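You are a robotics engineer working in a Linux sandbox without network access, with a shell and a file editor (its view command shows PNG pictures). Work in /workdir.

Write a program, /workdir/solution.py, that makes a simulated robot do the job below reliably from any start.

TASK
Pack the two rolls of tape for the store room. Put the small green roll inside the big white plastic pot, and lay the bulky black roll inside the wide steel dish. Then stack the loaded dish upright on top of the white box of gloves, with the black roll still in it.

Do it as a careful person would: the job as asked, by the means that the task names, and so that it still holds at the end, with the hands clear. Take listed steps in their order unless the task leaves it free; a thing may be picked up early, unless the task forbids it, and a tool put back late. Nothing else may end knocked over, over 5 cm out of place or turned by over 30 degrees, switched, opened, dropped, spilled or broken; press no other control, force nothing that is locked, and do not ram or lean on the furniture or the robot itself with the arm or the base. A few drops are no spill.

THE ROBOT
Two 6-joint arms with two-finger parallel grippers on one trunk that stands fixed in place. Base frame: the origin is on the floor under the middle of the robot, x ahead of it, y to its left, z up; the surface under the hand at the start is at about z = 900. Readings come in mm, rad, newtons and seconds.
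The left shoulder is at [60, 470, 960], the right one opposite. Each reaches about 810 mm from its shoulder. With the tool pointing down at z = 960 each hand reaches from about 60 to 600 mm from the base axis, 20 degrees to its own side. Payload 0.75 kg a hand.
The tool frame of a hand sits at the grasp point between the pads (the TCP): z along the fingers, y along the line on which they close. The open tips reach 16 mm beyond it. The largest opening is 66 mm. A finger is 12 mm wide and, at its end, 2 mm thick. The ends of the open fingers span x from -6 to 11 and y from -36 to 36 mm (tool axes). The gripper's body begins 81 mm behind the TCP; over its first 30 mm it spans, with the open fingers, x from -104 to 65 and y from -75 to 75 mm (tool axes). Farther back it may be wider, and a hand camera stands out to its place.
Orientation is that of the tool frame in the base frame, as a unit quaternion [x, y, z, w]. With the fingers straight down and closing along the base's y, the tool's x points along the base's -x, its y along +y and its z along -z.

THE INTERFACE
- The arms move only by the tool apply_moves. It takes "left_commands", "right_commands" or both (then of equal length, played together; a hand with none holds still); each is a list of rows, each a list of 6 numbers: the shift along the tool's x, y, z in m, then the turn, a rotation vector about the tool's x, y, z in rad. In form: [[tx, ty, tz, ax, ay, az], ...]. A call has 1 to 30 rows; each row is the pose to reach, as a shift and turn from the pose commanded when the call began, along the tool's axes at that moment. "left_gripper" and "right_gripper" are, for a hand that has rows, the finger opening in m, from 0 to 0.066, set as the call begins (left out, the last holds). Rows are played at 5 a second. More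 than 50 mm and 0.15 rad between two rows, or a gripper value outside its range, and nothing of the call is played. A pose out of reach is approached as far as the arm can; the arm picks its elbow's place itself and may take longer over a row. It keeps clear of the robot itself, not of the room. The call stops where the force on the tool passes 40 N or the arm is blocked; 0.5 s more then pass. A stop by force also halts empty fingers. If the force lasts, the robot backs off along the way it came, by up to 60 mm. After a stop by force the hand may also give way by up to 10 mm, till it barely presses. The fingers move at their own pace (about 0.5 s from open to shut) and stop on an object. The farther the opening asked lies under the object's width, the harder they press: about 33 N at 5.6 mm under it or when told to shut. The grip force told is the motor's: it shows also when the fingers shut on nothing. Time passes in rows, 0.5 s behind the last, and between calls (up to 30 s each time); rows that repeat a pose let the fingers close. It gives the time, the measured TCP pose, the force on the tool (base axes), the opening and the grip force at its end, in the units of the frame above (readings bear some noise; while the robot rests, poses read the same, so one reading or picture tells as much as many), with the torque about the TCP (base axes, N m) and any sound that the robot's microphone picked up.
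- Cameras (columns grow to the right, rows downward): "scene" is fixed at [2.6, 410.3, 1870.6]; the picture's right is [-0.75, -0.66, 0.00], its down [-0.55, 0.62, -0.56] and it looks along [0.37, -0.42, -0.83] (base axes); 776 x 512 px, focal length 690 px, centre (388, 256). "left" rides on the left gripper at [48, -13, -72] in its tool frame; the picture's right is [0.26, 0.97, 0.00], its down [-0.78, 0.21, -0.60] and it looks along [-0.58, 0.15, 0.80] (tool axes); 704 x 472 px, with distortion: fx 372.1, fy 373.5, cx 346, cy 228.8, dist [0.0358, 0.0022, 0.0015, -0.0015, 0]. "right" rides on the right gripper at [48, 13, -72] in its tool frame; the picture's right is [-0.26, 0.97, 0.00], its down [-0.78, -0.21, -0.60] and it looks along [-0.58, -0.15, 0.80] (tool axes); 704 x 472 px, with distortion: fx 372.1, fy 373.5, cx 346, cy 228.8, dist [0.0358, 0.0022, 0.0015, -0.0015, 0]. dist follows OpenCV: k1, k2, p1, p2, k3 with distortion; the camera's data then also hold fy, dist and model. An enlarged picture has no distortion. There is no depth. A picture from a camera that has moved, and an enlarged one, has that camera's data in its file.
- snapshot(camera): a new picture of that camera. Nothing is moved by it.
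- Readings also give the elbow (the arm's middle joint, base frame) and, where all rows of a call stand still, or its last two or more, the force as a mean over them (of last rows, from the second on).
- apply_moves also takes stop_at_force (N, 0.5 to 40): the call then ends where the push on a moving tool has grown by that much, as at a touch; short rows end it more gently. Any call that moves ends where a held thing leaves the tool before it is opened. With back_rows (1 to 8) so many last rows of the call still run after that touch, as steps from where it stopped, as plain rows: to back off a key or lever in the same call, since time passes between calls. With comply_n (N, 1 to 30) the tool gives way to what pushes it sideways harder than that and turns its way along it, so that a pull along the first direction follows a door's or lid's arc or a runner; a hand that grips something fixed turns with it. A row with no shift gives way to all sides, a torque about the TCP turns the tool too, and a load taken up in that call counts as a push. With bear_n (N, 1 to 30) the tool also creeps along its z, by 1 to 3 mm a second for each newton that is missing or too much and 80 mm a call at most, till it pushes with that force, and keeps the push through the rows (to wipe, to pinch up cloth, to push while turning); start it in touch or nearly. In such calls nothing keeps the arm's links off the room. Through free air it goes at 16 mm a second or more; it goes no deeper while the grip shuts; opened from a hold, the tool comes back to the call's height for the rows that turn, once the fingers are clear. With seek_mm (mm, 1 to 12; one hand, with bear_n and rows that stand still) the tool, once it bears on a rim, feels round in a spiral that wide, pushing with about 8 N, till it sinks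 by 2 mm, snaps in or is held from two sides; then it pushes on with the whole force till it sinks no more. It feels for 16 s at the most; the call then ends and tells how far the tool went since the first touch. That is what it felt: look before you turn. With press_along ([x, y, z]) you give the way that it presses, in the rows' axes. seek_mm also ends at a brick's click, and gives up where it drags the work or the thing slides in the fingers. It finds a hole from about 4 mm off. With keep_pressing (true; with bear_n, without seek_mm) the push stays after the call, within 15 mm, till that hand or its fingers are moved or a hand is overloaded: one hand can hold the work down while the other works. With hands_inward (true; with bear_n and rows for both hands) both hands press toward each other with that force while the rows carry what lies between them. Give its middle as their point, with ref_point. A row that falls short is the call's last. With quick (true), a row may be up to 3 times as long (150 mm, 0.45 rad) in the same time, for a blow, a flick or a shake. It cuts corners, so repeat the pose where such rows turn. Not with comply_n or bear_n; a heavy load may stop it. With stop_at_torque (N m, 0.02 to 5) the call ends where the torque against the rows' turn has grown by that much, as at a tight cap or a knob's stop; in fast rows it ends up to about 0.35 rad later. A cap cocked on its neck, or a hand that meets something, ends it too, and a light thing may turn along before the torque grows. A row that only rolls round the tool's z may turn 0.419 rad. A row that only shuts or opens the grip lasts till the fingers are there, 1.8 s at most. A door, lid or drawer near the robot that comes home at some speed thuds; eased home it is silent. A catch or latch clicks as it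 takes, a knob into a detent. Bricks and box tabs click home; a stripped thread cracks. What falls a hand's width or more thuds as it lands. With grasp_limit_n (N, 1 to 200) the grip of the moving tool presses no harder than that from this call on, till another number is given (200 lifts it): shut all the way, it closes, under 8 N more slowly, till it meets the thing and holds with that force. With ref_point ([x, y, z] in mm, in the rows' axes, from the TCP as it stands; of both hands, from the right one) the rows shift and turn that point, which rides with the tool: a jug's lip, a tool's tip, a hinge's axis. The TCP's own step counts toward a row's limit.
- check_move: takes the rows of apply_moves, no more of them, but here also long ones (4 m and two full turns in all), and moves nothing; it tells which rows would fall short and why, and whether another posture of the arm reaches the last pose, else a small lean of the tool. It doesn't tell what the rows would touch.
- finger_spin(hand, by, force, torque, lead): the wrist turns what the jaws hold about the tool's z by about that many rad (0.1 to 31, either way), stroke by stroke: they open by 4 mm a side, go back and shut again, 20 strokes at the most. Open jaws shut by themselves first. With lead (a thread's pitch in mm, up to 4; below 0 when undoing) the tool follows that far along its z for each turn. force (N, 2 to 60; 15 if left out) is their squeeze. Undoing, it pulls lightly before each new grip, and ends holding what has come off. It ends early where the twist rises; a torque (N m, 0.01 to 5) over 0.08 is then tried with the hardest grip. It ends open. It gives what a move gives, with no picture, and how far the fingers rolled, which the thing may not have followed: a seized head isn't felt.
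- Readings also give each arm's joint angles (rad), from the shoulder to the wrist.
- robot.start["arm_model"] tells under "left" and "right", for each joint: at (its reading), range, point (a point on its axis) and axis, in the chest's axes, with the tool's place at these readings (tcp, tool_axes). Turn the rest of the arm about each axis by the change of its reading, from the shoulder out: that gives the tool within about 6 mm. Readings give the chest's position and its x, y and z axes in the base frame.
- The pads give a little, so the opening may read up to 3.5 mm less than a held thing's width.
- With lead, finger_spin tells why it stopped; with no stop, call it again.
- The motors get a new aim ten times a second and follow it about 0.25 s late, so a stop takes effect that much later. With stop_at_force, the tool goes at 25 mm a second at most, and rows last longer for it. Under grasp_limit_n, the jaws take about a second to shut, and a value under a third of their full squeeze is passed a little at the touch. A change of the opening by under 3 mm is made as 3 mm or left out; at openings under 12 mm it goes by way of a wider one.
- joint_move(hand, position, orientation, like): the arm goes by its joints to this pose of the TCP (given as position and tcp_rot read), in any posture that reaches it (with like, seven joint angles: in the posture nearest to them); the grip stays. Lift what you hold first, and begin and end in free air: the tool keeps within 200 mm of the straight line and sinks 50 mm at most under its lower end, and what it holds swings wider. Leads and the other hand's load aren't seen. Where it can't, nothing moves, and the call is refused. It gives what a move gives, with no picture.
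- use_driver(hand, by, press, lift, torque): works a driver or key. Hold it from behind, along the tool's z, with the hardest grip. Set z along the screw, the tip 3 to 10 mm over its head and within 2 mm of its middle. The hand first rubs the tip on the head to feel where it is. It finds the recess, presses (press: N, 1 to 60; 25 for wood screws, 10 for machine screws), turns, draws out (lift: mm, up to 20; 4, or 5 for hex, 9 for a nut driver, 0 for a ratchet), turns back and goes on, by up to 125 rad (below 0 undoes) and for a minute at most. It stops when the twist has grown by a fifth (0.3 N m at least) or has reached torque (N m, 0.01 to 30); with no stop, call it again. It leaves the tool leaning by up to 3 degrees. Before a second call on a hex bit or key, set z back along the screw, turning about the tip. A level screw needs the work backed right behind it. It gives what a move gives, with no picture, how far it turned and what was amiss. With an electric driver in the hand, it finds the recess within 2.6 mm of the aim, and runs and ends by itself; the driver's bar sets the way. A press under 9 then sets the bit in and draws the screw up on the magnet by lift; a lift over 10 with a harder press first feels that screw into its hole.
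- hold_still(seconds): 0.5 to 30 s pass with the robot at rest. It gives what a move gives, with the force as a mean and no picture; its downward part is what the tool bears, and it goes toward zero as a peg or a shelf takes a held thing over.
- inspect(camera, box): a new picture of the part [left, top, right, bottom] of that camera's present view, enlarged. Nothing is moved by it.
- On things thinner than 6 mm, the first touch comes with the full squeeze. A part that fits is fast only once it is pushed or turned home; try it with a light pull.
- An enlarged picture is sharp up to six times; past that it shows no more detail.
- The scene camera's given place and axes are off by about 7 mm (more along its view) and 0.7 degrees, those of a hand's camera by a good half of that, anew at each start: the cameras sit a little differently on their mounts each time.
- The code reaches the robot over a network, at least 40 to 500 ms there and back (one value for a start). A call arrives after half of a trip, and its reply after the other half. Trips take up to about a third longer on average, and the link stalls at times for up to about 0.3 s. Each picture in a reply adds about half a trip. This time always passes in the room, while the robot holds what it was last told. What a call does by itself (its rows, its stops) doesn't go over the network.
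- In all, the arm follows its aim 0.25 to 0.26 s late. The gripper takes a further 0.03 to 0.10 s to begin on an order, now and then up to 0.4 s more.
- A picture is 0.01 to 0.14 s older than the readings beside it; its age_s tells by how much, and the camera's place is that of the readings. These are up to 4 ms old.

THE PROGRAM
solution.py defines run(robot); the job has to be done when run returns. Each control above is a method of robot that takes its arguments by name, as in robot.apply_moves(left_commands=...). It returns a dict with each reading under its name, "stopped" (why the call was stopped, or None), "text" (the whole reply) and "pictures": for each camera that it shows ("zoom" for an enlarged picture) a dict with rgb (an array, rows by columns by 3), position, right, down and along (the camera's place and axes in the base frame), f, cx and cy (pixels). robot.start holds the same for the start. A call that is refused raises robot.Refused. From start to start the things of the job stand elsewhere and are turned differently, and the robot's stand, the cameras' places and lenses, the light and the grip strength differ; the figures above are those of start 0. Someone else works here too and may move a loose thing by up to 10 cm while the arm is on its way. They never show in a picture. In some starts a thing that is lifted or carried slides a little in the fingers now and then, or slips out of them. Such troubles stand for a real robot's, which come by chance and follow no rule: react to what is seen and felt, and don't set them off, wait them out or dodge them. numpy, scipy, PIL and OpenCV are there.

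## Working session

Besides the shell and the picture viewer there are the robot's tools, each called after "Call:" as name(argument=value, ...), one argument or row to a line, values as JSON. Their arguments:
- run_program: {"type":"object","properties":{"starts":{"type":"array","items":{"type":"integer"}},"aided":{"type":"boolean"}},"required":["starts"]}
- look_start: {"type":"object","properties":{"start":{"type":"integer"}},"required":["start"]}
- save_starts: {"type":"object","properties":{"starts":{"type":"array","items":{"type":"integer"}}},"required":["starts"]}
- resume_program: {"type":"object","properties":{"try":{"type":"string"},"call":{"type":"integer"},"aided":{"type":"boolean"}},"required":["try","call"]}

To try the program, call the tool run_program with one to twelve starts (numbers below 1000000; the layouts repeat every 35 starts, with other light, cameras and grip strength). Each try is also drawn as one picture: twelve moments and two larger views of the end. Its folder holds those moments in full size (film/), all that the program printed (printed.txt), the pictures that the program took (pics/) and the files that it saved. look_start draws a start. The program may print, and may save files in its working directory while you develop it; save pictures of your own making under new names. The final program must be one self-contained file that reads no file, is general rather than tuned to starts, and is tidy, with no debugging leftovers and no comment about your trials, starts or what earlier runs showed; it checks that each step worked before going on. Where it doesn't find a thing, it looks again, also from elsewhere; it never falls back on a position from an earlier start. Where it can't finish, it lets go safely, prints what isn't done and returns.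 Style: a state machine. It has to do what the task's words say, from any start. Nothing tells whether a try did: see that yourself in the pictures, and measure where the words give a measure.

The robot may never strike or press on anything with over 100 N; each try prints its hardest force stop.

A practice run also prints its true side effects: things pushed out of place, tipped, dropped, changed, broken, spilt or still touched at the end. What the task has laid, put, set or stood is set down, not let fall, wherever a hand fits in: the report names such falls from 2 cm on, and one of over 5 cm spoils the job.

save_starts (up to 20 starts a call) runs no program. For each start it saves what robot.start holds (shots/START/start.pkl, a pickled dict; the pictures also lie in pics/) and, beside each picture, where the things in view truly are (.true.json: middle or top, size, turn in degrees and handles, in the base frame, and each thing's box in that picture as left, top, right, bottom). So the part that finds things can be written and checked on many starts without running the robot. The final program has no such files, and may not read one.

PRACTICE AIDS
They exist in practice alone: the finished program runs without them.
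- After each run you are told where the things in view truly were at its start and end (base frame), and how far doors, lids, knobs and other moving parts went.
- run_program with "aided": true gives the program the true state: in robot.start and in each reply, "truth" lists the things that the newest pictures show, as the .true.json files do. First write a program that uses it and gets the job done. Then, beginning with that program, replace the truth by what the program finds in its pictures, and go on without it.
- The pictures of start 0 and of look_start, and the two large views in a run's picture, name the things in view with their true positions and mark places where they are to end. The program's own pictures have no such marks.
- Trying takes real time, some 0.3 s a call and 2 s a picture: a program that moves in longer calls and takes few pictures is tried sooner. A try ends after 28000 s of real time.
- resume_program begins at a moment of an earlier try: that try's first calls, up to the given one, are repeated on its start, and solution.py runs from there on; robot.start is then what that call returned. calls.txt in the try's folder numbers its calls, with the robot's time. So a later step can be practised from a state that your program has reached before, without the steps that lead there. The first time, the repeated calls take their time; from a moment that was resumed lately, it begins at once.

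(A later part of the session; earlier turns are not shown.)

```bash
cd /workdir && ls && wc -l src/*.py && cat dev/build.sh && cat src/a_head.py
```

```text
dev
pics
runs
shots
solution.py
src
start0
view
   60 src/a_head.py
  580 src/b_vision.py
  278 src/c_arm.py
  198 src/d_bench.py
  406 src/e_plan.py
  453 src/f_job.py
 1975 total
#!/bin/bash
cd /workdir; cat src/[a-f]_*.py > solution.py; [ "$1" = clean ] || cat dev/trace.py >> solution.py; python -c "import ast;ast.parse(open('solution.py').read())"; wc -l solution.py
"""Pack two rolls of tape: green into the pot, black into the dish, the dish onto the glove box.

Units are mm and degrees in the base frame.  Things are found by fitting their known shapes to
edges in the pictures: coarsely with the scene camera, finely with the camera of the working hand.
"""
from contextlib import suppress
from copy import copy
from dataclasses import dataclass, replace
from enum import Enum, auto
from functools import cached_property
from itertools import product

import cv2
import numpy as np
from scipy.optimize import least_squares
from scipy.spatial.transform import Rotation as Rot

UP = np.array([0.0, 0.0, 1.0])
BENCH_Z = 900.0
OPEN = 66.0


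def pairwise(items):
    return zip(items, items[1:])


def unit(v):
    return v / np.linalg.norm(v, axis=-1, keepdims=True)


def heading(degrees):
    a = np.radians(degrees)
    return np.stack([np.cos(a), np.sin(a), np.zeros_like(a)], axis=-1)


def bearing(v):
    return float(np.degrees(np.arctan2(v[1], v[0])))


def apart(a, b):
    """Horizontal distance."""
    return np.linalg.norm(np.asarray(a)[..., :2] - np.asarray(b)[..., :2], axis=-1)


def angle_between(a, b):
    return float(np.degrees(np.arccos(np.clip(unit(a) @ unit(b), -1, 1))))


def turn_onto(a, b):
    """The shortest rotation that takes direction a to direction b."""
    axis = np.cross(unit(a), unit(b))
    return Rot.from_rotvec(axis / (np.linalg.norm(axis) + 1e-12) * np.radians(angle_between(a, b)))


def yaw(degrees):
    return Rot.from_euler("z", degrees, degrees=True)


class Trouble(Exception):
    """A step has not worked; the text tells what was seen or felt."""
```

```bash
cd /workdir && cat src/d_bench.py
```

```text
# ------------------------------------------------------------------------------------- bench

WORK_AREA = np.array([(x, y, BENCH_Z + 20) for x in range(260, 661, 50) for y in range(-480, 481, 60)])


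class Bench:
    """Where the things are, kept up to date with the scene camera.

    That camera's mounting is uncertain, so it is shifted till it agrees with the working hand.
    """

    def __init__(self, link, arms):
        self.link, self.arms = link, arms
        self.places = {}
        self.in_scene, self.first_seen, self.found_by_hand = {}, {}, set()
        self.not_there, self.failed_grasps = [], []
        self.shift, self.paired = np.zeros(3), False
        self.clutter = self.glass = np.zeros((0, 4))
        self.scene = View(link.robot.start["pictures"]["scene"])

    @property
    def dish_loaded(self):
        roll, dish = self.places.get(BLACK), self.places.get(DISH)
        return bool(roll and dish and apart(roll.foot, dish.foot) < 60)

    def looks_of(self, shape):
        return BLACK_FACE if shape is BLACK and self.dish_loaded else shape

    def forget(self, *shapes):
        for shape in shapes:
            self.places.pop(shape, None)
            self.in_scene.pop(shape, None)
            self.found_by_hand.discard(shape)

    def columns(self, without=()):
        """The known things as upright cylinders."""
        columns = [np.zeros((0, 4))]
        for shape, place in self.places.items():
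            if shape not in without:
                middles = place.to_base(shape.columns[:, :3] * (1, 1, 0))
                columns.append(np.column_stack([middles[:, :2], shape.columns[:, 2],
                                                place.foot[2] + shape.columns[:, 3]]))
        return np.vstack(columns)

    def in_front_of(self, shape, place, eye):
        """The other things that may hide part of a thing from an eye."""
        def distance(s, p):
            return np.linalg.norm(p.at(s.height) - eye)

        return [p.to_base(s.hull) for s, p in self.places.items()
                if s is not shape and (s, shape) != (DISH, BLACK) and place.foot[2] < p.foot[2] + s.height - 15
                and (distance(s, p) < distance(shape, place) or (s, shape) == (BLACK, DISH))]

    def pair(self, shape, by_hand):
        """Shift the scene camera, and all that it has seen, so that it sees a thing where the hand does.

        Unless the camera sees the thing at this moment, a wide difference means that the thing was moved.
        """
        in_view = shape in self.refresh([shape])
        if shape in self.in_scene:
            error = (by_hand.foot - self.in_scene[shape].foot) * (1, 1, 0)
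            if np.linalg.norm(self.shift + error) < 48 and (in_view or not self.paired or np.linalg.norm(error) < 22):
                self.shift, self.paired = self.shift + error, True
                self.in_scene, self.first_seen = ({s: p.moved(error) for s, p in places.items()}
                                                  for places in (self.in_scene, self.first_seen))
                self.clutter, self.glass = self.clutter + (*error, 0), self.glass + (*error, 0)
                self.places.update(self.in_scene)
            else:
                del self.in_scene[shape]
        self.places[shape] = by_hand

    def refresh(self, shapes, load=()):
        """Check that things are still in their places and search for those that are not; gives those seen."""
        self.scene = View(self.link.call("snapshot", camera="scene")["pictures"]["scene"])
        self.scene.origin += self.shift
        robot = [solid for arm in self.arms for solid in arm.solids(arm.pose)] + list(load)
        seen = []
        for shape in shapes:
            known = self.in_scene.get(shape) or self.places.get(shape)
            fit = known and self._fit(self.scene, robot, shape, known, 10 if shape in self.in_scene else 30)
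            if not (fit and fit.quality > 0.55 and fit.seen > 0.3):
                fit = self._search(robot, shape, known)
            if fit:
                if not known or fit.seen > 0.6 or (fit.quality > 0.7 and apart(fit.foot, known.foot) > 30):
                    self._note(shape, fit)
                elif apart(fit.foot, known.foot) > 15:
                    continue
                seen.append(shape)
            elif known and shape not in self.found_by_hand and self._share_in_view(robot, shape, known) > 0.7:
                self.forget(shape)
        if self.dish_loaded and self.places[BLACK] is self.in_scene.get(BLACK):
            floor = self.places[DISH].foot[2] + DISH.floor
            self.places[BLACK] = self.in_scene[BLACK] = self._along_sight(self.places[BLACK], BLACK, floor)
        return seen

    def map_clutter(self):
        """Find what else stands about.  In front of the nearest thing, the bench's edge would pass for clutter."""
        view = self.scene.without([solid for arm in self.arms for solid in arm.solids(arm.pose)], 20)
        front = min([400.0] + [place.foot[0] for place in self.places.values()])
        self.clutter = clutter(self._without_known(view), front)
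        self.map_glass(view)

    def map_glass(self, view):
        view = self._without_known(view)
        for place in survey(view, BEAKER):
            fit = locate(view, BEAKER, place, 6, 4.0, 1.0)
            if fit and fit.quality > 0.6 and fit.seen > 0.25 and self._has_room(BEAKER, fit):
                self.glass = BEAKER.columns + (*fit.at(BEAKER.height)[:2], 0, BENCH_Z)
                return

    def hidden_by(self, arm, pose):
        """The share of the work area and of the known things that an arm would hide from the scene camera."""
        points = np.vstack([WORK_AREA, *(place.to_base(shape.hull) for shape, place in self.places.items())])
        return 1 - self.scene.without(arm.solids(pose), 25).sees(self.scene.project(points)).mean()

    def _without_known(self, view):
        return view.without([place.to_base(shape.hull) for shape, place in self.places.items()], 8)

    def _masked(self, view, robot, shape, place):
        return view.without(robot, 8 if self.paired else 15).without(self.in_front_of(shape, place, view.origin), 2)

    def _share_in_view(self, robot, shape, place):
        view = self._masked(self.scene, robot, shape, place)
        return view.sees(view.project(place.to_base(shape.hull[shape.hull[:, 2] > 0]))).mean()

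    def _fit(self, view, robot, shape, near, span):
        fit = locate(self._masked(view, robot, shape, near), self.looks_of(shape), replace(near, up=UP), span, 4.0, 0.7)
        return fit and self._along_sight(replace(fit, up=UP), shape, near.foot[2])

    def _along_sight(self, place, shape, height):
        """The place that looks the same to the scene camera, but stands at another height."""
        sight = place.at(shape.height) - self.scene.origin
        return place.moved(sight * (height - place.foot[2]) / sight[2])

    def _zoom(self, shape, place):
        pixels = self.scene.project(place.to_base(shape.hull))
        size = np.array(self.scene.usable.shape[::-1])
        half = size * min(max(0.75 * (np.ptp(pixels, axis=0) / size).max(), 0.09), 0.45)
        middle = np.clip((pixels.min(axis=0) + pixels.max(axis=0)) / 2, half, size - half)
        box = [int(v) for v in (*(middle - half), *(middle + half))]
        view = View(self.link.call("inspect", camera="scene", box=box)["pictures"]["zoom"], self.scene.white)
        view.origin += self.shift
        return view

    def _has_room(self, shape, place):
        others = self.columns(without=(shape, BLACK, DISH) if shape in (BLACK, DISH) else (shape,))
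        return room(place.at(15)[None], others)[0] > 0.5 * shape.radius

    def _search(self, robot, shape, known):
        """Look for a thing all over the bench and on the box, and make sure of it in an enlarged picture."""
        view, candidates = self.scene.without(robot, 8), []
        if shape is DISH and BLACK in self.places:
            view = view.without([self.places[BLACK].to_base(BLACK.hull)], 2)
        for height in [BENCH_Z] + [BENCH_Z + BOX.height] * (shape in (GREEN, BLACK, DISH)):
            for place in survey(view, BLACK_FACE if shape is BLACK else shape, height):
                place = self._resting(shape, place)
                if place and self._has_room(shape, place):
                    candidates.append(self._fit(self.scene, robot, shape, place, 6))
        best = None
        for place in sorted(filter(None, candidates), key=lambda p: -p.quality)[:3]:
            if place.quality > 0.3 and not (best and best.quality > 0.72):
                fit = self._fit(self._zoom(shape, place), robot, shape, place, 10)
                if fit and self._credible(shape, fit, known) and not (best and best.quality > fit.quality):
                    best = fit
        return best

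    def _credible(self, shape, fit, known):
        """A fit far from the last known place, or where a hand has looked in vain, has to be a better one."""
        in_vain = any(s is shape and apart(p.foot, fit.foot) < 25 for s, p in self.not_there)
        far = known and apart(known.foot, fit.foot) > 150
        return fit.seen > 0.3 and fit.quality > (0.75 if in_vain or far else 0.58)

    def doubt(self, shape):
        """A hand has looked for a thing in vain, so drop its place, and distrust a weak fit there from now on."""
        place = self.places[shape]
        if place is self.in_scene.get(shape) and place.quality < 0.75:
            self.not_there.append((shape, place))
        self.forget(shape)

    def _resting(self, shape, place):
        """A candidate at the height of what would bear it there, or None where it would float."""
        if shape is BLACK and DISH in self.places:
            inside = self._along_sight(place, shape, self.places[DISH].foot[2] + DISH.floor)
            if apart(inside.foot, self.places[DISH].foot) < 20:
                return inside
        on_box = BOX in self.places and room(place.at(-10)[None], self.columns(without=set(self.places) - {BOX}))[0] < 0
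        return place if on_box or place.foot[2] < BENCH_Z + 20 else None

    def _note(self, shape, fit):
        self.first_seen.setdefault(shape, fit)
        self.found_by_hand.discard(shape)
        before = self.in_scene.get(shape) or self.places.get(shape)
        if shape not in self.in_scene or apart(fit.foot, before.foot) > 6:
            self.in_scene[shape] = fit
        if before is None or apart(fit.foot, before.foot) > 6:
            self.places[shape] = fit
```

```bash
cd /workdir && cat src/f_job.py
```

```text
# ----------------------------------------------------------------------------- state machine

class State(Enum):
    SURVEY = auto()
    SEARCH = auto()
    PREVIEW = auto()
    PICK = auto()
    CARRY = auto()
    AIM = auto()
    SET_DOWN = auto()
    CHECK = auto()
    RECOVER = auto()
    PUT_BACK = auto()
    ABANDON = auto()
    FINISH = auto()
    END = auto()


LOOKOUTS = [(220, 330), (220, 150), (330, 150), (330, 330), (440, 330), (440, 150)]
TRIES_FOR_AN_ERRAND = 8


class Job:
    """Works through the errands in their order.  Each state's method returns the next state."""

    def __init__(self, robot):
        self.link = Link(robot)
        self.arms = [Arm(self.link, name) for name in ("left", "right")]
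        self.bench = Bench(self.link, self.arms)
        self.errands = [GreenIntoPot(), BlackIntoDish(), DishOntoBox()]
        self.pot_aside = PotAside()
        self.done = set()
        self.setbacks = {errand: 0 for errand in (*self.errands, self.pot_aside)}
        self.errand, self.arm = self.errands[0], self.arms[0]
        self.stance = self.load = self.origin = self.doubted = None

    def run(self):
        state = State.SURVEY
        while state is not State.END:
            try:
                state = getattr(self, state.name.lower())()
            except Trouble as trouble:
                print(f"While {self.errand.words}: {trouble}.")
                self.setbacks[self.errand] += 1
                if self.setbacks[self.errand] < TRIES_FOR_AN_ERRAND + 4:
                    state = State.RECOVER
                else:
                    state = State.END if state in (State.ABANDON, State.FINISH) else State.ABANDON
        missing = [errand.words for errand in self.errands if errand not in self.done]
        print("Not done: " + "; ".join(missing) + "." if missing else "All done.")

    @property
    def planner(self):
        return Planner(self.bench, self.arm)

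    # The states.

    def survey(self):
        """Clear the scene camera's view, see where everything is, and take up the first errand left."""
        _, black, dish = self.errands
        if not self.bench.first_seen:
            self.bench.refresh(self.loose_things())
        self.park()
        self.bench.refresh(self.loose_things())
        self.bench.map_clutter()
        if not self.bench.dish_loaded:
            self.done -= {black, dish}
        left = [e for e in self.errands if e not in self.done and self.setbacks[e] < TRIES_FOR_AN_ERRAND]
        if not left or (left[0] is dish and black not in self.done):
            return State.END
        self.errand = left[0]
        if not {self.errand.thing, self.errand.target} <= set(self.bench.places):
            return State.SEARCH
        self.arm = min(self.arms, key=lambda arm: Planner(self.bench, arm).picking(self.errand)[0])
        return State.PREVIEW

    def search(self):
        """Look with the hands for what the scene camera has not found."""
        errand, places = self.errand, self.bench.places
        self.setbacks[errand] += 1
        arms = sorted(self.arms, key=lambda arm: apart(arm.shoulder, places[errand.target].foot)
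                      if errand.target in places else 0)
        self.arm = arms[0]
        if errand.target is POT and POT in places and self.see_green_in_pot():
            self.done.add(errand)
            return State.SURVEY
        for self.arm in arms:
            for x, y in LOOKOUTS:
                self.arm.travel(self.arm.within_reach(Pose(np.array([x, y * self.arm.side, CRUISE_Z + 110]), DOWN)))
                self.discover([shape for shape in (errand.thing, errand.target) if shape not in places])
                if {errand.thing, errand.target} <= set(places):
                    return State.SURVEY
            self.park()
        self.setbacks[errand] += 1
        raise Trouble("a thing is nowhere to be seen")

    def preview(self):
        """Measure a landmark with the empty hand, and bring the scene camera into line with that hand."""
        errand = self.errand
        _, picking, leaving = self.planner.picking(errand)
        for shape, stance in ((errand.thing, picking), (errand.target, leaving)):
            if shape is errand.landmark or (shape is errand.target and not self.scene_vouches_for(shape)):
                self.bench.pair(shape, self.look_at(shape, errand.grip.rotation(stance)))
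        return State.CHECK if errand.seems_done(self.bench) else State.PICK

    def pick(self):
        """Look from afar and from close by, pinch the thing's wall, and lift it a little."""
        arm, errand, grip = self.arm, self.errand, self.errand.grip
        _, self.stance, _ = self.planner.picking(errand)
        place = self.look_at(errand.thing, grip.rotation(self.stance))
        self.bench.refresh([shape for shape in self.loose_things() if shape not in errand.carried])
        self.require(errand.target)
        cost, self.stance, _ = self.planner.picking(errand)
        if cost > CRAMPED and self.can_make_room():
            self.errand = self.pot_aside
            return State.PICK
        if cost > IMPOSSIBLE:
            raise Trouble(f"the {errand.thing.name} is out of reach")
        self.bench.failed_grasps.append(grip.pose(place, self.stance))
        arm.travel(grip.pose(place, self.stance, grip.depth + 30))
        place = self.measure(errand.thing, 14)
        if place is None:
            raise Trouble(f"the {errand.thing.name} is no longer under the hand")

        entry = grip.pose(place, self.stance, grip.depth + 14)
        arm.move(entry, step=6.0, gap=grip.entry_gap)
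        arm.settle(entry)
        place = place.moved(self.last_look(errand.carried[-1]))
        *way_in, pinch = (grip.pose(place, self.stance, off) for off in (grip.depth + 3, grip.depth - 6, 7, 0))
        if not arm.feel_way([*way_in, pinch], grip.back(self.stance)):
            arm.settle(pinch)
        elif arm.pose.position[2] > pinch.position[2] + 8:
            raise Trouble(f"a finger has met the top of the {errand.thing.name}")
        arm.set_gap(0.0)
        if not grip.holds(arm.gap):
            raise Trouble(f"the fingers have not closed on the wall of the {errand.thing.name}")

        self.origin, self.bench.failed_grasps = place, []
        self.stance = replace(self.stance, held=pinch.place_in_tool(place))
        errand.picked_at(self.bench, place)
        self.load = np.vstack([pinch.to_tool(self.bench.places[s].to_base(s.hull)) for s in errand.carried])
        self.bench.forget(*errand.carried)
        for _ in range(3):
            if arm.pose.position[2] < pinch.position[2] + 18:
                arm.move(pinch.moved(38 * UP), step=6.0)
        self.require_hold()
        return State.PUT_BACK if errand is self.pot_aside else State.CARRY

    def carry(self):
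        """Bring the load to the target, so far aside that the hand's camera can see past it."""
        errand = self.errand
        self.see_hold()
        self.watch_with_load(self.loose_things())
        cost, self.stance = self.planner.placing(errand, self.stance, self.load)
        if cost > IMPOSSIBLE:
            raise Trouble(f"the {errand.target.name} is out of reach")
        self.step_aside(0.33)
        return State.AIM

    def aim(self):
        """Make sure that the target has stayed in its place, and line the load up with it.

        If neither camera sees it, the load is put back for a clear look, but only once for the same place.
        """
        errand, places = self.errand, self.bench.places
        before = places[errand.target]
        self.see_hold()
        seen = self.see_target()
        if not seen:
            self.step_aside(0.6)
            seen = self.see_target()
        if not seen and not (self.doubted and apart(self.doubted.foot, before.foot) < 20):
            self.doubted = before
            raise Trouble(f"the {errand.target.name} is not seen under the hand")
        if apart(before.foot, places[errand.target].foot) > 20:
            self.setbacks[errand] += 1
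            return State.CARRY if self.setbacks[errand] < TRIES_FOR_AN_ERRAND else State.RECOVER
        hover = errand.pose(self.arm, places[errand.target], self.stance, errand.hover)
        self.convey(hover)
        self.arm.settle(hover)
        return State.SET_DOWN

    def set_down(self):
        """Lower the load till it is borne, let go, and draw the fingers out."""
        arm, errand, target = self.arm, self.errand, self.bench.places[self.errand.target]
        over, final = (errand.pose(arm, target, self.stance, height) for height in (errand.hover, 0))
        descent = [errand.pose(arm, target, self.stance, height) for height in errand.descent]
        touched = arm.feel_way(descent, UP, errand.weight)
        self.require_hold()
        left = arm.pose.position[2] - final.position[2]
        if not (errand.arrived(touched, left) or (touched and self.see_roll_seated())):
            arm.move(over, step=8.0, lean=errand.may_lean)
            arm.settle(over)
            raise Trouble(f"the {errand.thing.name} has not come to rest at the height expected")
        self.let_go(errand.way_out(arm, target, self.stance))
        errand.expect(self.bench)
        return State.CHECK

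    def check(self):
        """See with the hand's camera that the thing lies where it belongs."""
        errand = self.errand
        if self.see_green_in_pot() if errand.target is POT else self.see_dish_in_order() or self.see_dish_in_order():
            self.done.add(errand)
            return State.FINISH if len(self.done) == len(self.errands) else State.SURVEY
        if errand.seems_done(self.bench):
            self.setbacks[errand] += 1
            return State.PICK if self.setbacks[errand] < TRIES_FOR_AN_ERRAND else State.SURVEY
        raise Trouble(f"the {errand.thing.name} is not where it belongs")

    def recover(self):
        """After a trouble, set down what the hand still holds, or free the empty hand, and begin anew."""
        arm, grip = self.arm, self.errand.grip
        self.link.call("hold_still", seconds=1.5)
        if self.load is not None and grip.holds(arm.gap):
            return State.PUT_BACK
        self.load = None
        if self.stance and arm.pose.position[2] < CRUISE_Z - 20:
            arm.set_gap(max(arm.gap + 6, grip.release_gap))
            arm.move(arm.pose.moved(40 * grip.back(self.stance)), step=8.0, lean=True)
        return State.SURVEY

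    def put_back(self):
        """Return the load to a free spot at or near the place where it was picked."""
        arm, errand, grip = self.arm, self.errand, self.errand.grip
        spot, self.stance = self.planner.free_spot(errand, self.origin, self.stance, self.load)
        self.convey(grip.pose(spot.moved(45 * UP), self.stance))
        arm.feel_way([grip.pose(spot.moved(h * UP), self.stance) for h in range(30, -19, -4)], UP, errand.weight)
        self.let_go([arm.pose.moved(grip.back(self.stance) * (grip.depth + 30))])
        return State.SURVEY

    def abandon(self):
        """Out of tries, lower what the hand holds till it is borne, and let go."""
        if self.load is not None:
            here = self.arm.pose
            drop = here.to_base(self.load)[:, 2].min() - BENCH_Z
            with suppress(Trouble):
                self.arm.feel_way([here.moved(-h * UP) for h in np.arange(5, drop + 15, 5)], UP, self.errand.weight)
            self.let_go([self.arm.pose.moved(50 * UP)])
        return State.FINISH

    def finish(self):
        self.park()
        return State.END

    # Moving.

    def park(self):
        for arm in self.arms:
            pose = Planner(self.bench, arm).parking()
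            if np.linalg.norm(arm.pose.position - pose.position) > 30:
                arm.travel(pose)

    def convey(self, goal):
        waypoints = self.planner.route(self.errand, goal, self.load)
        self.arm.move(*waypoints, step=self.errand.speed, turn_step=5.0, lean=self.errand.may_lean)
        self.require_hold()

    def step_aside(self, share):
        """Take the load to where the hand's camera sees a share of the target."""
        self.convey(self.planner.glance(self.errand, self.stance, self.load, self.view_past_load(), share))

    def let_go(self, way_out):
        self.arm.set_gap(max(self.errand.grip.release_gap, self.arm.gap + 6))
        self.load = None
        self.arm.move(*way_out, step=8.0)

    # Checking.

    def require(self, *shapes):
        for shape in shapes:
            if shape not in self.bench.places:
                raise Trouble(f"the {shape.name} is no longer where it was")

    def require_hold(self):
        if not self.errand.grip.holds(self.arm.gap):
            raise Trouble(f"the {self.errand.thing.name} has slipped from the fingers")

    def can_make_room(self):
        aside = self.pot_aside
        return self.errand is not aside and self.setbacks[aside] < 3 and aside.may_free(self.bench, self.errand.thing)

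    # Looking.

    def loose_things(self):
        """What the scene camera can be expected to see."""
        hidden = list(self.errand.carried) if self.load is not None else []
        hidden += [GREEN] if self.errands[0] in self.done else []
        return [shape for shape in (BLACK, DISH, BOX, POT, GREEN) if shape not in hidden]

    def scene_vouches_for(self, shape):
        return self.bench.paired and shape in self.bench.refresh([shape])

    def look_at(self, shape, like):
        """Measure a thing from above; where that fails, from another side and over a wider span."""
        self.require(shape)
        place = None
        for pose, span in zip(self.planner.viewpoints(shape, like), (50, 110, 110)):
            self.arm.travel(pose)
            place = self.measure(shape, span)
            if place and self.arm.camera.measured:
                break
        if place is None:
            self.bench.doubt(shape)
            raise Trouble(f"the {self.arm.name} hand does not see the {shape.name} where it was")
        if not len(self.bench.glass):
            self.bench.map_glass(self.arm.view())
        return place

    def measure(self, shape, span):
        """Fit a thing in a picture of the empty hand, and level the arm by it; gives None if it is not there.

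        A loaded dish is found by way of its roll.
        """
        arm, places = self.arm, self.bench.places
        view = arm.view()
        first = BLACK if shape is DISH and self.bench.dish_loaded else shape
        fits = {first: self.spot(view, first, places[first], span)}
        if fits[first] is None:
            return None
        if first is not shape:
            fits[DISH] = self.dish_round(view, fits[BLACK], span)
            if fits[DISH] is None:
                return None
        clear = fits[first].quality > 0.65 and fits[first].seen > 0.4
        if clear and fits[first].tilt < (4.5 if arm.levelled and first is not shape else 9.0):
            turn = arm.level_by(fits[first].up)
            fits = {s: fit.swung(turn, arm.pose.position) for s, fit in fits.items()}
        places.update(fits)
        return places[shape]

    def last_look(self, shape):
        """From just over a thing, how far it lies from its noted place."""
        place, view = self.bench.places[shape], self.arm.view()
        view = view.without(self.bench.in_front_of(shape, place, view.origin), 2)
        fit = refine(view, BLACK_FACE if shape is BLACK else shape, place, 5.0, 0.7)
        if fit.seen > 0.15 and (fit.outline < 0.4 or apart(fit.foot, place.foot) > 7):
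            raise Trouble(f"the {shape.name} has moved under the hand")
        return (fit.at(shape.height) - place.at(shape.height)) * (fit.outline > 0.85 and fit.seen > 0.3)

    def spot(self, view, shape, near, span):
        view = view.without(self.bench.in_front_of(shape, near, view.origin), 2)
        place = self.arm.find(view, self.bench.looks_of(shape), near, span)
        return place if place and place.quality > 0.5 and place.seen * place.quality > 0.13 else None

    def dish_round(self, view, roll, span):
        """The dish in which a roll has just been seen."""
        places, view = self.bench.places, view.without([roll.to_base(BLACK.hull)], 2)
        offset = (places[DISH].foot - places[BLACK].foot) * (1, 1, 0) if span < 20 else np.zeros(3)
        near = replace(roll, foot=roll.at(-DISH.floor) + offset)
        fit = locate(view, DISH, near, 4 if span < 20 else 8, 1.0, 0.5)
        if fit and fit.quality > 0.6 and fit.seen > 0.15:
            return fit
        return near if span < 20 else self.spot(view, DISH, replace(near, up=UP), 30)

    def best_on_bench(self, view, shape, candidates):
        """The best clear fit of a thing near one of some candidates, upright on the bench and in reach, or None."""
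        fits = filter(None, (self.spot(view, shape, candidate, 30) for candidate in candidates))
        fits = [fit.swung(turn_onto(fit.up, UP), self.arm.pose.position) for fit in fits if fit.tilt < 9]
        fits = [fit for fit in fits if fit.quality > 0.63 and fit.foot[0] < 700 and abs(fit.foot[2] - BENCH_Z) < 22]
        return max(fits, key=lambda fit: fit.quality, default=None)

    def discover(self, shapes):
        """Look for things in the hand's present view, and make sure of each find from close above it."""
        view, places = self.arm.view(), self.bench.places
        hints = {shape: self.best_on_bench(view, shape, survey(view, shape)) for shape in shapes}
        for shape in filter(hints.get, shapes):
            places[shape] = hints[shape]
            for pose in self.planner.viewpoints(shape, DOWN)[:1]:
                self.arm.travel(pose)
                fit = self.best_on_bench(self.arm.view(), shape, [hints[shape]])
                if fit and fit.seen > 0.6:
                    places[shape] = fit
                    self.bench.found_by_hand.add(shape)
            if shape not in self.bench.found_by_hand:
                self.bench.forget(shape)

    def see_hold(self):
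        """The black roll may turn or slide in the fingers, so see how it sits there now."""
        if self.errand.thing is not BLACK:
            return
        pose, view = self.arm.pose, self.arm.view()
        before, hinge = pose.place_in_base(self.stance.held), pose.rotation.apply([0.0, 1.0, 0.0])
        guesses = [before.swung(Rot.from_rotvec(turn * hinge, degrees=True), pose.position).moved(-sag * before.up)
                   for turn in (0, -8, 8, -16, 16, -24, 24) for sag in (0, 7)]
        fit = max((refine(view, BLACK_FACE, guess, 8.0, 10.0) for guess in guesses), key=lambda fit: fit.outline)
        changed = angle_between(fit.up, before.up) > 4 or np.linalg.norm(fit.foot - before.foot) > 4
        if changed and fit.outline > 0.85:
            self.stance = replace(self.stance, held=pose.place_in_tool(fit))
            self.load = pose.to_tool(fit.to_base(BLACK.hull))

    def view_past_load(self):
        pieces = [self.arm.pose.to_base(self.load)]
        if self.errand.thing is BLACK:
            pieces = map(self.arm.pose.place_in_base(self.stance.held).to_base, BLACK.sectors)
        view = self.arm.view().without(pieces, 4)
        view.credit_for_hidden = 0.9
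        return view

    def see_target(self):
        """Tells whether the loaded hand, or else the scene camera, sees the target.

        The pot shows well enough past the load to improve the aim.
        """
        shape, places = self.errand.target, self.bench.places
        aim = places[shape]
        fit = locate(self.view_past_load(), shape, aim, 28, 4.0, 1.0, aim.turn + np.array(shape.turn_play))
        off = apart(fit.foot, aim.foot) if fit and fit.seen > 0.1 else np.inf
        if off < self.errand.leeway and fit.quality > (0.38 if off < 15 else 0.53):
            if shape is POT:
                places[shape] = aim.moved((fit.at(POT.height) - aim.foot) * (1, 1, 0))
            return True
        return shape in self.watch_with_load([shape])

    def see_green_in_pot(self):
        pot = self.bench.places[POT]
        floor = pot.to_base(np.vstack([ring(radius, POT.floor + GREEN.height) for radius in range(10, 50, 5)]))
        for pose in self.planner.viewpoints(POT, self.arm.pose.rotation)[:3]:
            self.arm.travel(pose)
            view = self.arm.view()
            pixels = view.project(floor)
            if ((view.sample(view.tones["green"], pixels) > 0.12) & view.sees(pixels)).mean() > 0.06:
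                return True
        return False

    def see_dish_in_order(self):
        self.look_at(DISH, self.arm.pose.rotation)
        return self.errand.is_done(self.bench)

    def see_roll_seated(self):
        """Tells whether the hand sees the black roll flat and at its final height, though the load has slid."""
        errand = self.errand
        if BLACK not in errand.carried:
            return False
        height = self.bench.places[errand.target].foot[2] + errand.rest + DISH.floor * (errand.thing is DISH)
        middle = self.arm.pose.to_base(self.load).mean(axis=0)
        fit = locate(self.arm.view(), BLACK_FACE, Place(np.append(middle[:2], height), UP), 16, 8.0, 4.0)
        return bool(fit and fit.quality > 0.55 and fit.seen > 0.15 and fit.tilt < 7 and fit.foot[2] < height + 10)

    def watch_with_load(self, shapes):
        """Refresh the places with the scene camera; gives the things seen."""
        target, places = self.errand.target, self.bench.places
        before = places[target]
        seen = self.bench.refresh(shapes, [self.arm.pose.to_base(self.load)])
        self.require(target)
        if places[target] is not before and places[target].seen < 0.6:
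            raise Trouble(f"the {target.name} has been moved and is half hidden")
        return seen


def run(robot):
    Job(robot).run()
```

```bash
cd /workdir && cat src/e_plan.py
```

```text
# ----------------------------------------------------------------------------------- errands

AZIMUTHS = range(0, 360, 15)
PITCHES = (0, -12, 12, -24, 24, -36, 36, -46, 46)


@dataclass(frozen=True)
class Stance:
    """Where on a round wall the hand stands, which finger is outside, and how it leans along the wall.

    Once the thing is held, its place in the tool frame tells how the hand has to stand.
    """
    azimuth: float
    side: int
    pitch: float
    held: Place = None


@dataclass(frozen=True)
class Grip:
    """A pinch on the wall of a round thing, with one finger inside and one outside."""
    radius: float
    height: float
    depth: float
    flare: float
    slope: float
    wall: float
    entry_gap: float
    release_gap: float
    shallowing: float = 0.0

    def shallows(self, stance):
        """How much less deep a leaning finger goes, since its broad side would wedge in a narrow bore."""
        return min(self.shallowing * max(stance.pitch, -0.3 * stance.pitch), 10)

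    def rotation(self, stance):
        outward, flare = heading(stance.azimuth), np.radians(self.flare)
        along = -np.cos(flare) * UP - np.sin(flare) * outward
        across = stance.side * (np.cos(flare) * outward - np.sin(flare) * UP)
        upright = Rot.from_matrix(np.column_stack([np.cross(across, along), across, along]))
        return upright * Rot.from_euler("y", stance.pitch, degrees=True)

    def back(self, stance):
        """The direction in which the fingers slide off the wall."""
        return unit(UP + np.tan(np.radians(self.slope)) * heading(stance.azimuth))

    def pose(self, place, stance, off=0.0):
        tilt = turn_onto(UP, place.up)
        rotation = tilt * self.rotation(stance)
        if stance.held:
            rotation = turn_onto(rotation.apply(stance.held.up), place.up) * rotation
            return Pose(place.foot - rotation.apply(stance.held.foot), rotation)
        pinch = self.radius * heading(stance.azimuth) + self.height * UP
        pinch += (off + self.shallows(stance)) * self.back(stance)
        return Pose(place.foot + tilt.apply(pinch) - rotation.apply(TIP - self.depth / 2 * UP), rotation)

    def holds(self, gap):
        return 0.5 * self.wall < gap < self.wall + 9


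class Errand:
    """Taking a thing to a target and leaving it there.

    The landmark is what the hand looks at first.  The leeway is how far from its noted place the
    loaded hand may see the target.  The descent lists the heights over the final pose that the
    hand feels its way through.
    """
    may_lean, speed, weight = False, 18.0, 0.0

    def stances(self, picked):
        return [replace(picked, azimuth=azimuth) for azimuth in AZIMUTHS]

    def pose(self, arm, target, stance, height):
        return self.grip.pose(Place(target.foot + (self.rest + height) * UP, UP), stance)

    def drawback(self, arm, target, stance):
        return 0.0

    def way_out(self, arm, target, stance):
        return [arm.pose.moved(self.grip.back(stance) * (self.grip.depth + 30))]

    def roll_cost(self, degrees):
        return 0.03 * abs(degrees) + (0.0 if self.may_lean else 0.8) * max(abs(degrees) - 90, 0)

    def spots(self, origin, picked):
        """The drawback, the place and the stance for each way of setting the thing down where it came from."""
        shifts = [np.zeros(3)] + [r * s for r in (40, 80) for s in SPOKES[::9] if origin.foot[2] < BENCH_Z + 30]
        stances = [replace(picked, azimuth=picked.azimuth + turn) for turn in AZIMUTHS[::2]]
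        return [(0.5 * np.linalg.norm(shift), Place(origin.foot + shift, UP), stance)
                for shift in shifts for stance in stances]

    def picked_at(self, bench, place):
        """Make use of the close look that the hand has had at the thing."""

    def arrived(self, touched, left):
        return touched and left < self.early


class GreenIntoPot(Errand):
    """The hand goes in till its body is just over the rim, which is as deep as it fits."""
    words = "putting the green roll inside the pot"
    thing, target, carried, landmark = GREEN, POT, (GREEN,), GREEN
    may_lean, leeway = True, 45
    grip = Grip(radius=24.2, height=12.5, depth=13, flare=0, slope=0, wall=13.4, entry_gap=38, release_gap=21)
    hover, descent, early = 125, (112, 102, 92, 82, 60, 40, 24, 14, 8, 4, 0), 12

    def stances(self, picked):
        return [replace(picked, azimuth=azimuth, pitch=pitch)
                for azimuth in AZIMUTHS for pitch in (0, -7, 7, -14, 14, -22, 22)]

    def pose(self, arm, target, stance, height):
        rotation = self.grip.rotation(stance)
        depth = rotation.apply(np.vstack([RAIL, CAMERA_BLOCK]))[:, 2].min()
        level = target.foot[2] + POT.height + 1.5 - depth + height
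        middle = np.array([TIP[0], -9.0 * stance.side, np.interp(height, (0, 100), (-15, 12))])

        def centred(rotation):
            return Pose(np.append((target.foot - rotation.apply(middle))[:2], level), rotation)

        return centred(arm.within_reach(centred(rotation)).rotation if height else rotation)

    def drawback(self, arm, target, stance):
        """A leaning hand cannot go as deep as an upright one."""
        return 1.5 * (self.pose(arm, target, stance, 0).position[2] - target.foot[2] - 60.5)

    def way_out(self, arm, target, stance):
        return [self.pose(arm, target, stance, height) for height in (20, 50, 85, self.hover)]

    def picked_at(self, bench, place):
        """The roll tells how high the bench is to this hand."""
        bench.places[POT] = bench.places[POT].standing_at(np.clip(place.foot[2], BENCH_Z - 5, BENCH_Z + 8))

    def arrived(self, touched, left):
        return left < self.early

    def expect(self, bench):
        """Note where the thing should be after it was let go."""

    def seems_done(self, bench):
        return False


class BlackIntoDish(Errand):
    """Towards the end of the arm's reach the roll is tipped a little, and lands on its near edge."""
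    words = "laying the black roll inside the dish"
    thing, target, carried, landmark = BLACK, DISH, (BLACK,), DISH
    rest, weight, leeway = DISH.floor, 2.0, 16
    grip = Grip(radius=47.7, height=32.0, depth=32, flare=0, slope=0, wall=18.9, entry_gap=40, release_gap=28,
                shallowing=0.3)
    hover, descent, early = 66, (50, 40, 31, 25, 19, 14, 10, 7, 4, 1, -2, -5, -8, -11, -14), 17

    def _tip(self, arm, target, stance, height):
        slack = arm.slack(super().pose(arm, target, stance, max(height, 10)), most_roll=np.inf)
        return np.clip((19 - slack) / 1.3, 0, 20)

    def pose(self, arm, target, stance, height):
        tip = self._tip(arm, target, stance, height)
        foot = target.foot + (self.rest + height + BLACK.radius * np.sin(np.radians(tip))) * UP
        return self.grip.pose(Place(foot, arm.leaned(Rot.identity(), foot, tip).apply(UP)), stance)

    def drawback(self, arm, target, stance):
        return 0.12 * self._tip(arm, target, stance, 0) ** 2

    def expect(self, bench):
        bench.places[BLACK] = bench.places[DISH].moved(DISH.floor * UP)

    def seems_done(self, bench):
        return bench.dish_loaded

    def is_done(self, bench):
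        if not bench.dish_loaded:
            return False
        roll, dish = bench.places[BLACK], bench.places[DISH]
        return roll.tilt < 8 and np.linalg.norm(roll.foot - dish.at(DISH.floor)) < 11


class DishOntoBox(Errand):
    """The hand flares out more than the wall does, which makes up for the sag of the loaded dish."""
    words = "stacking the loaded dish on the box of gloves"
    thing, target, carried, landmark = DISH, BOX, (DISH, BLACK), BOX
    rest, weight, speed, leeway = BOX.height, 4.5, 14.0, 26
    grip = Grip(radius=69.5, height=30.2, depth=25, flare=26, slope=19, wall=2.4, entry_gap=14, release_gap=15)
    hover, descent, early = 42, (33, 26, 20, 15, 11, 8, 5, 2, -1, -4, -7, -10, -13, -16, -19, -22), 21

    def pose(self, arm, target, stance, height):
        """The dish lands on its far side first, and at the end of the arm's reach it goes a little nearer."""
        strain = np.clip((18 - arm.slack(super().pose(arm, target, stance, self.hover))) / 7, 0, 1)
        corner = np.sign(target.rotation.inv().apply(arm.shoulder - target.foot)) * (20, 6, 0)
        pose = super().pose(arm, target.moved(strain * target.rotation.apply(corner)), stance, height)
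        dip = np.interp(height, (15, self.hover), (5, 0)) * np.cross(heading(stance.azimuth), UP)
        return Pose(pose.position, Rot.from_rotvec(dip, degrees=True) * pose.rotation)

    def picked_at(self, bench, place):
        """A picture tells the height of the box only roughly, but it stands on the bench."""
        box = bench.places[BOX]
        bench.places[BOX] = box.standing_at(np.clip(box.foot[2], BENCH_Z - 4, BENCH_Z + 4))

    def expect(self, bench):
        bench.places[DISH] = Place(bench.places[BOX].at(BOX.height), UP)
        bench.places[BLACK] = bench.places[DISH].moved(DISH.floor * UP)

    def _offset(self, bench):
        box = bench.places[BOX]
        return np.abs(box.rotation.inv().apply(bench.places[DISH].foot - box.at(BOX.height)))

    def seems_done(self, bench):
        return (self._offset(bench) < (BOX.length / 2, BOX.width / 2, 25)).all()

    def is_done(self, bench):
        return bench.dish_loaded and bench.places[DISH].tilt < 6 and (self._offset(bench) < (42, 24, 15)).all()


class PotAside(Errand):
    """A pot that leaves the hand no room at a thing is set back where it first stood, or a little beside that.

    This is done only once, and without turning the pot.
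    """
    words = "setting the pot aside"
    thing, target, carried = POT, POT, (POT,)
    rest, weight, hover = 0.0, 1.0, 45
    grip = Grip(radius=60.3, height=118.0, depth=24, flare=3.5, slope=3.5, wall=2.0, entry_gap=26, release_gap=16)

    def __init__(self):
        self.crowded = self.home = None

    def may_free(self, bench, shape):
        self.crowded = bench.places[shape].foot
        return (self.home is None and POT in bench.places
                and apart(bench.places[POT].foot, self.crowded) < POT.radius + shape.radius + 57)

    def stances(self, picked):
        return [picked]

    def picked_at(self, bench, place):
        shift = (bench.first_seen.get(POT, place).foot - place.foot) * (1, 1, 0)
        self.home = place.foot + shift * (np.linalg.norm(shift) > 25)

    def spots(self, origin, picked):
        feet = [self.home + distance * spoke for distance in (0, 18, 35) for spoke in SPOKES[::6]]
        return [(3 * max(190 - apart(foot, self.crowded), 0) + apart(foot, self.home), Place(foot, UP), picked)
                for foot in feet]


# ---------------------------------------------------------------------------------- planning

CRAMPED, IMPOSSIBLE = 110.0, 1000.0
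SIGHT = unit(np.array([-0.32, 0.0, 0.95]))


def cheapest(options):
    return min(options, key=lambda option: option[0])


class Planner:
    """Chooses poses and routes of one arm by their cost in reach and in room."""

    def __init__(self, bench, arm):
        self.bench, self.arm = bench, arm

    def strain(self, pose):
        slack = self.arm.slack(pose)
        return 0.11 * np.clip(25 - slack, 0, 40) ** 2 + 0.7 * np.clip(16 - slack, 0, 16) ** 2 + IMPOSSIBLE * (slack < 0)

    def cost(self, poses, points, known):
        total = 0.0
        for pose in poses:
            outline = pose.to_base(points)
            clear = min(room(outline, known).min(), pose.to_base(BODY)[:, 2].min() - BENCH_Z)
            nearby = self.bench.clutter[apart(self.bench.clutter, pose.position) < 200]
            total += (self.strain(pose) + 0.06 * max(30 - clear, 0) ** 2 + IMPOSSIBLE * (clear < 0)
                      + 0.12 * max(20 - room(outline, self.bench.glass).min(), 0) ** 2
                      + 0.15 * np.maximum(20 - room(outline, nearby), 0).sum())
        return total

    def placings(self, errand, picked, load=np.zeros((0, 3))):
        """The cost, the stance and the hand's roll for each way of leaving a thing that was picked in a stance."""
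        target = self.bench.places[errand.target]
        points = np.vstack([hand_points(errand.grip.release_gap), load])
        known = self.bench.columns(without=(errand.target, errand.thing, BLACK))

        def option(stance):
            low = errand.pose(self.arm, target, stance, 0)
            if self.arm.slack(low) < 0:
                return 3 * IMPOSSIBLE, stance, 0.0
            high = errand.pose(self.arm, target, stance, errand.hover)
            cost = self.cost([low, high], points, known) + errand.drawback(self.arm, target, stance)
            return cost, stance, self.arm.roll(low)

        return [option(stance) for stance in errand.stances(picked)]

    def placing(self, errand, picked, load):
        """The cost and the stance for leaving what the hand holds."""
        now = self.arm.roll(self.arm.pose)
        return cheapest((cost + errand.roll_cost(roll - now), stance)
                        for cost, stance, roll in self.placings(errand, picked, load))

    def picking(self, errand):
        """The cost of an errand, the stance for picking its thing and the stance for leaving it."""
        grip, place = errand.grip, self.bench.places[errand.thing]
        nested = errand.thing in (BLACK, DISH) and self.bench.dish_loaded
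        known = self.bench.columns(without=(BLACK, DISH) if nested else (errand.thing,))
        narrow, wide = hand_points(grip.entry_gap), hand_points(OPEN)

        def option(stance):
            low, hover = grip.pose(place, stance), grip.pose(place, stance, grip.depth + 30)
            if self.arm.slack(low) < 0:
                return 3 * IMPOSSIBLE, stance, 0.0
            higher = self.arm.within_reach(hover.moved(60 * UP))
            cost = self.cost([low], narrow, known) + self.cost([hover, higher], wide, known)
            likeness = sum(max(1 - low.turn_to(failed) / 50 - apart(low.position, failed.position) / 80, 0)
                           for failed in self.bench.failed_grasps)
            poor_view = max(-24 - stance.pitch, 0) * (stance.side == self.arm.side)
            cost += 0.012 * stance.pitch ** 2 + 2 * grip.shallows(stance) + 1.2 * poor_view + 50 * likeness
            return cost, stance, self.arm.roll(low)

        best = (np.inf, None, None)
        for pitch, side in product(PITCHES, (1, -1)):
            picks = [option(Stance(azimuth, side, pitch)) for azimuth in AZIMUTHS]
            price, stance, _ = cheapest(picks)
            if price < best[0]:
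                pairs = product(picks, self.placings(errand, stance))
                best = cheapest([best, *((a[0] + b[0] + errand.roll_cost(b[2] - a[2]), a[1], b[1]) for a, b in pairs)])
        return best

    def viewpoints(self, shape, like):
        """Poses from which the hand's camera has a clear view of a thing, first those turned like a given one."""
        top = self.bench.places[shape].at(shape.height)
        known = self.bench.columns(without=(BLACK, DISH, BOX) if shape in (BLACK, DISH, BOX) else (shape,))
        upright = turn_onto(like.apply(UP), -UP) * like

        def option(turn, lean):
            rotation = self.arm.leaned(yaw(turn) * upright, top, lean)
            sight = rotation.apply(SIGHT)
            pose = Pose(top - sight * max(175, (CRUISE_Z - top[2]) / max(-sight[2], 0.4)), rotation)
            ray = np.linspace(top, pose.to_base(self.arm.camera.origin), 12)[2:]
            return (self.cost([pose], BODY, known) + np.maximum(30 - room(ray, known), 0).max()
                    + 0.05 * abs(turn) + 0.15 * lean + 0.4 * max(angle_between(sight, -UP) - 20, 0)), pose

        options = [cheapest(option(turn, lean) for lean in range(0, 50, 8)) for turn in range(-135, 181, 45)]
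        return [pose for cost, pose in sorted(options, key=lambda option: option[0]) if cost < IMPOSSIBLE]

    def glance(self, errand, stance, load, view, share):
        """A pose near the hover from which a share of the target shows, in a view masked like the present one."""
        target, here = self.bench.places[errand.target], self.arm.pose
        hover = errand.pose(self.arm, target, stance, errand.hover)
        outline = target.to_base(np.vstack([edge.points for edge in errand.target.edges(1000 * UP)]))
        points, known = np.vstack([hand_points(errand.grip.wall), load]), self.bench.columns()

        def option(shift):
            pose = hover.moved(shift)
            shown = view.sees(view.project(here.to_base(pose.to_tool(outline)))).mean()
            return 140 * max(share - shown, 0) + 0.1 * np.linalg.norm(shift) + self.cost([pose], points, known), pose

        asides = [np.zeros(3)] + [distance * s for distance in (25, 50, 75, 105) for s in SPOKES[::6]]
        return cheapest(option(aside + rise * UP) for aside in asides for rise in (0, 30))[1]

    def route(self, errand, goal, load):
        """Waypoints that take a load to a goal as low and as straight as there is room for."""
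        start, points = self.arm.pose, np.vstack([hand_points(errand.grip.wall), load])
        known = self.bench.columns(without=(errand.thing,))
        middle = self.arm.between(start, goal, 2, errand.may_lean)[0]
        aside = np.cross(UP, heading(bearing(goal.position - start.position)))

        def reachable(pose):
            return self.arm.within_reach(pose) if errand.may_lean else pose

        options = []
        for rise, detour, stay_high in product((0, 30, 60, 90, 120), (0, -70, 70, -140, 140), (False, True)):
            height = max(start.position[2], goal.position[2]) + rise
            bias = 0.25 * rise + 0.06 * abs(detour)
            if (stay_high and not rise) or (options and bias > min(option[0] for option in options)):
                continue
            waypoints = [reachable(p.raised_to(height)) for p in (start, middle.moved(detour * aside), goal)]
            waypoints = waypoints[:2 + stay_high] + [goal]
            poses = [p for a, b in zip([start] + waypoints, waypoints)
                     for p in self.arm.line(a, b, 25.0, 20.0, errand.may_lean)]
            options.append((0.3 * self.cost(poses, points, known) + bias, waypoints))
        cost, waypoints = cheapest(options)
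        if cost > IMPOSSIBLE:
            raise Trouble(f"there is no free way for the {errand.thing.name}")
        return waypoints

    def free_spot(self, errand, origin, picked, load):
        """A place at or near the origin where a load can be set down, and the stance for that."""
        points, known = np.vstack([hand_points(errand.grip.release_gap), load]), self.bench.columns()
        known, here = known[known[:, 3] > origin.foot[2] + 12], self.arm.pose

        def option(drawback, spot, stance):
            low, high = (errand.grip.pose(spot.moved(height * UP), stance) for height in (0, 45))
            way = [] if errand.may_lean else self.arm.between(here, high.raised_to(here.position[2]), 8, lean=False)
            effort = 0.3 * sum(map(self.strain, way)) + errand.roll_cost(self.arm.roll(low) - self.arm.roll(here))
            towards_edge = max(min(origin.foot[0], 320) - spot.foot[0], 0)
            return self.cost([low, high], points, known) + effort + drawback + 2 * towards_edge, spot, stance

        return cheapest(option(*way) for way in errand.spots(origin, picked))[1:]

    def parking(self):
        """A pose beside the work area where the arm hides least from the scene camera."""
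        def option(swing):
            turn = yaw(self.arm.side * swing)
            pose = Pose(self.arm.shoulder + turn.apply([240.0, 0, 200]), turn * DOWN)
            return self.bench.hidden_by(self.arm, pose) + swing / 2000, pose

        return cheapest(option(swing) for swing in (0, 40, 80, 110))[1]
```

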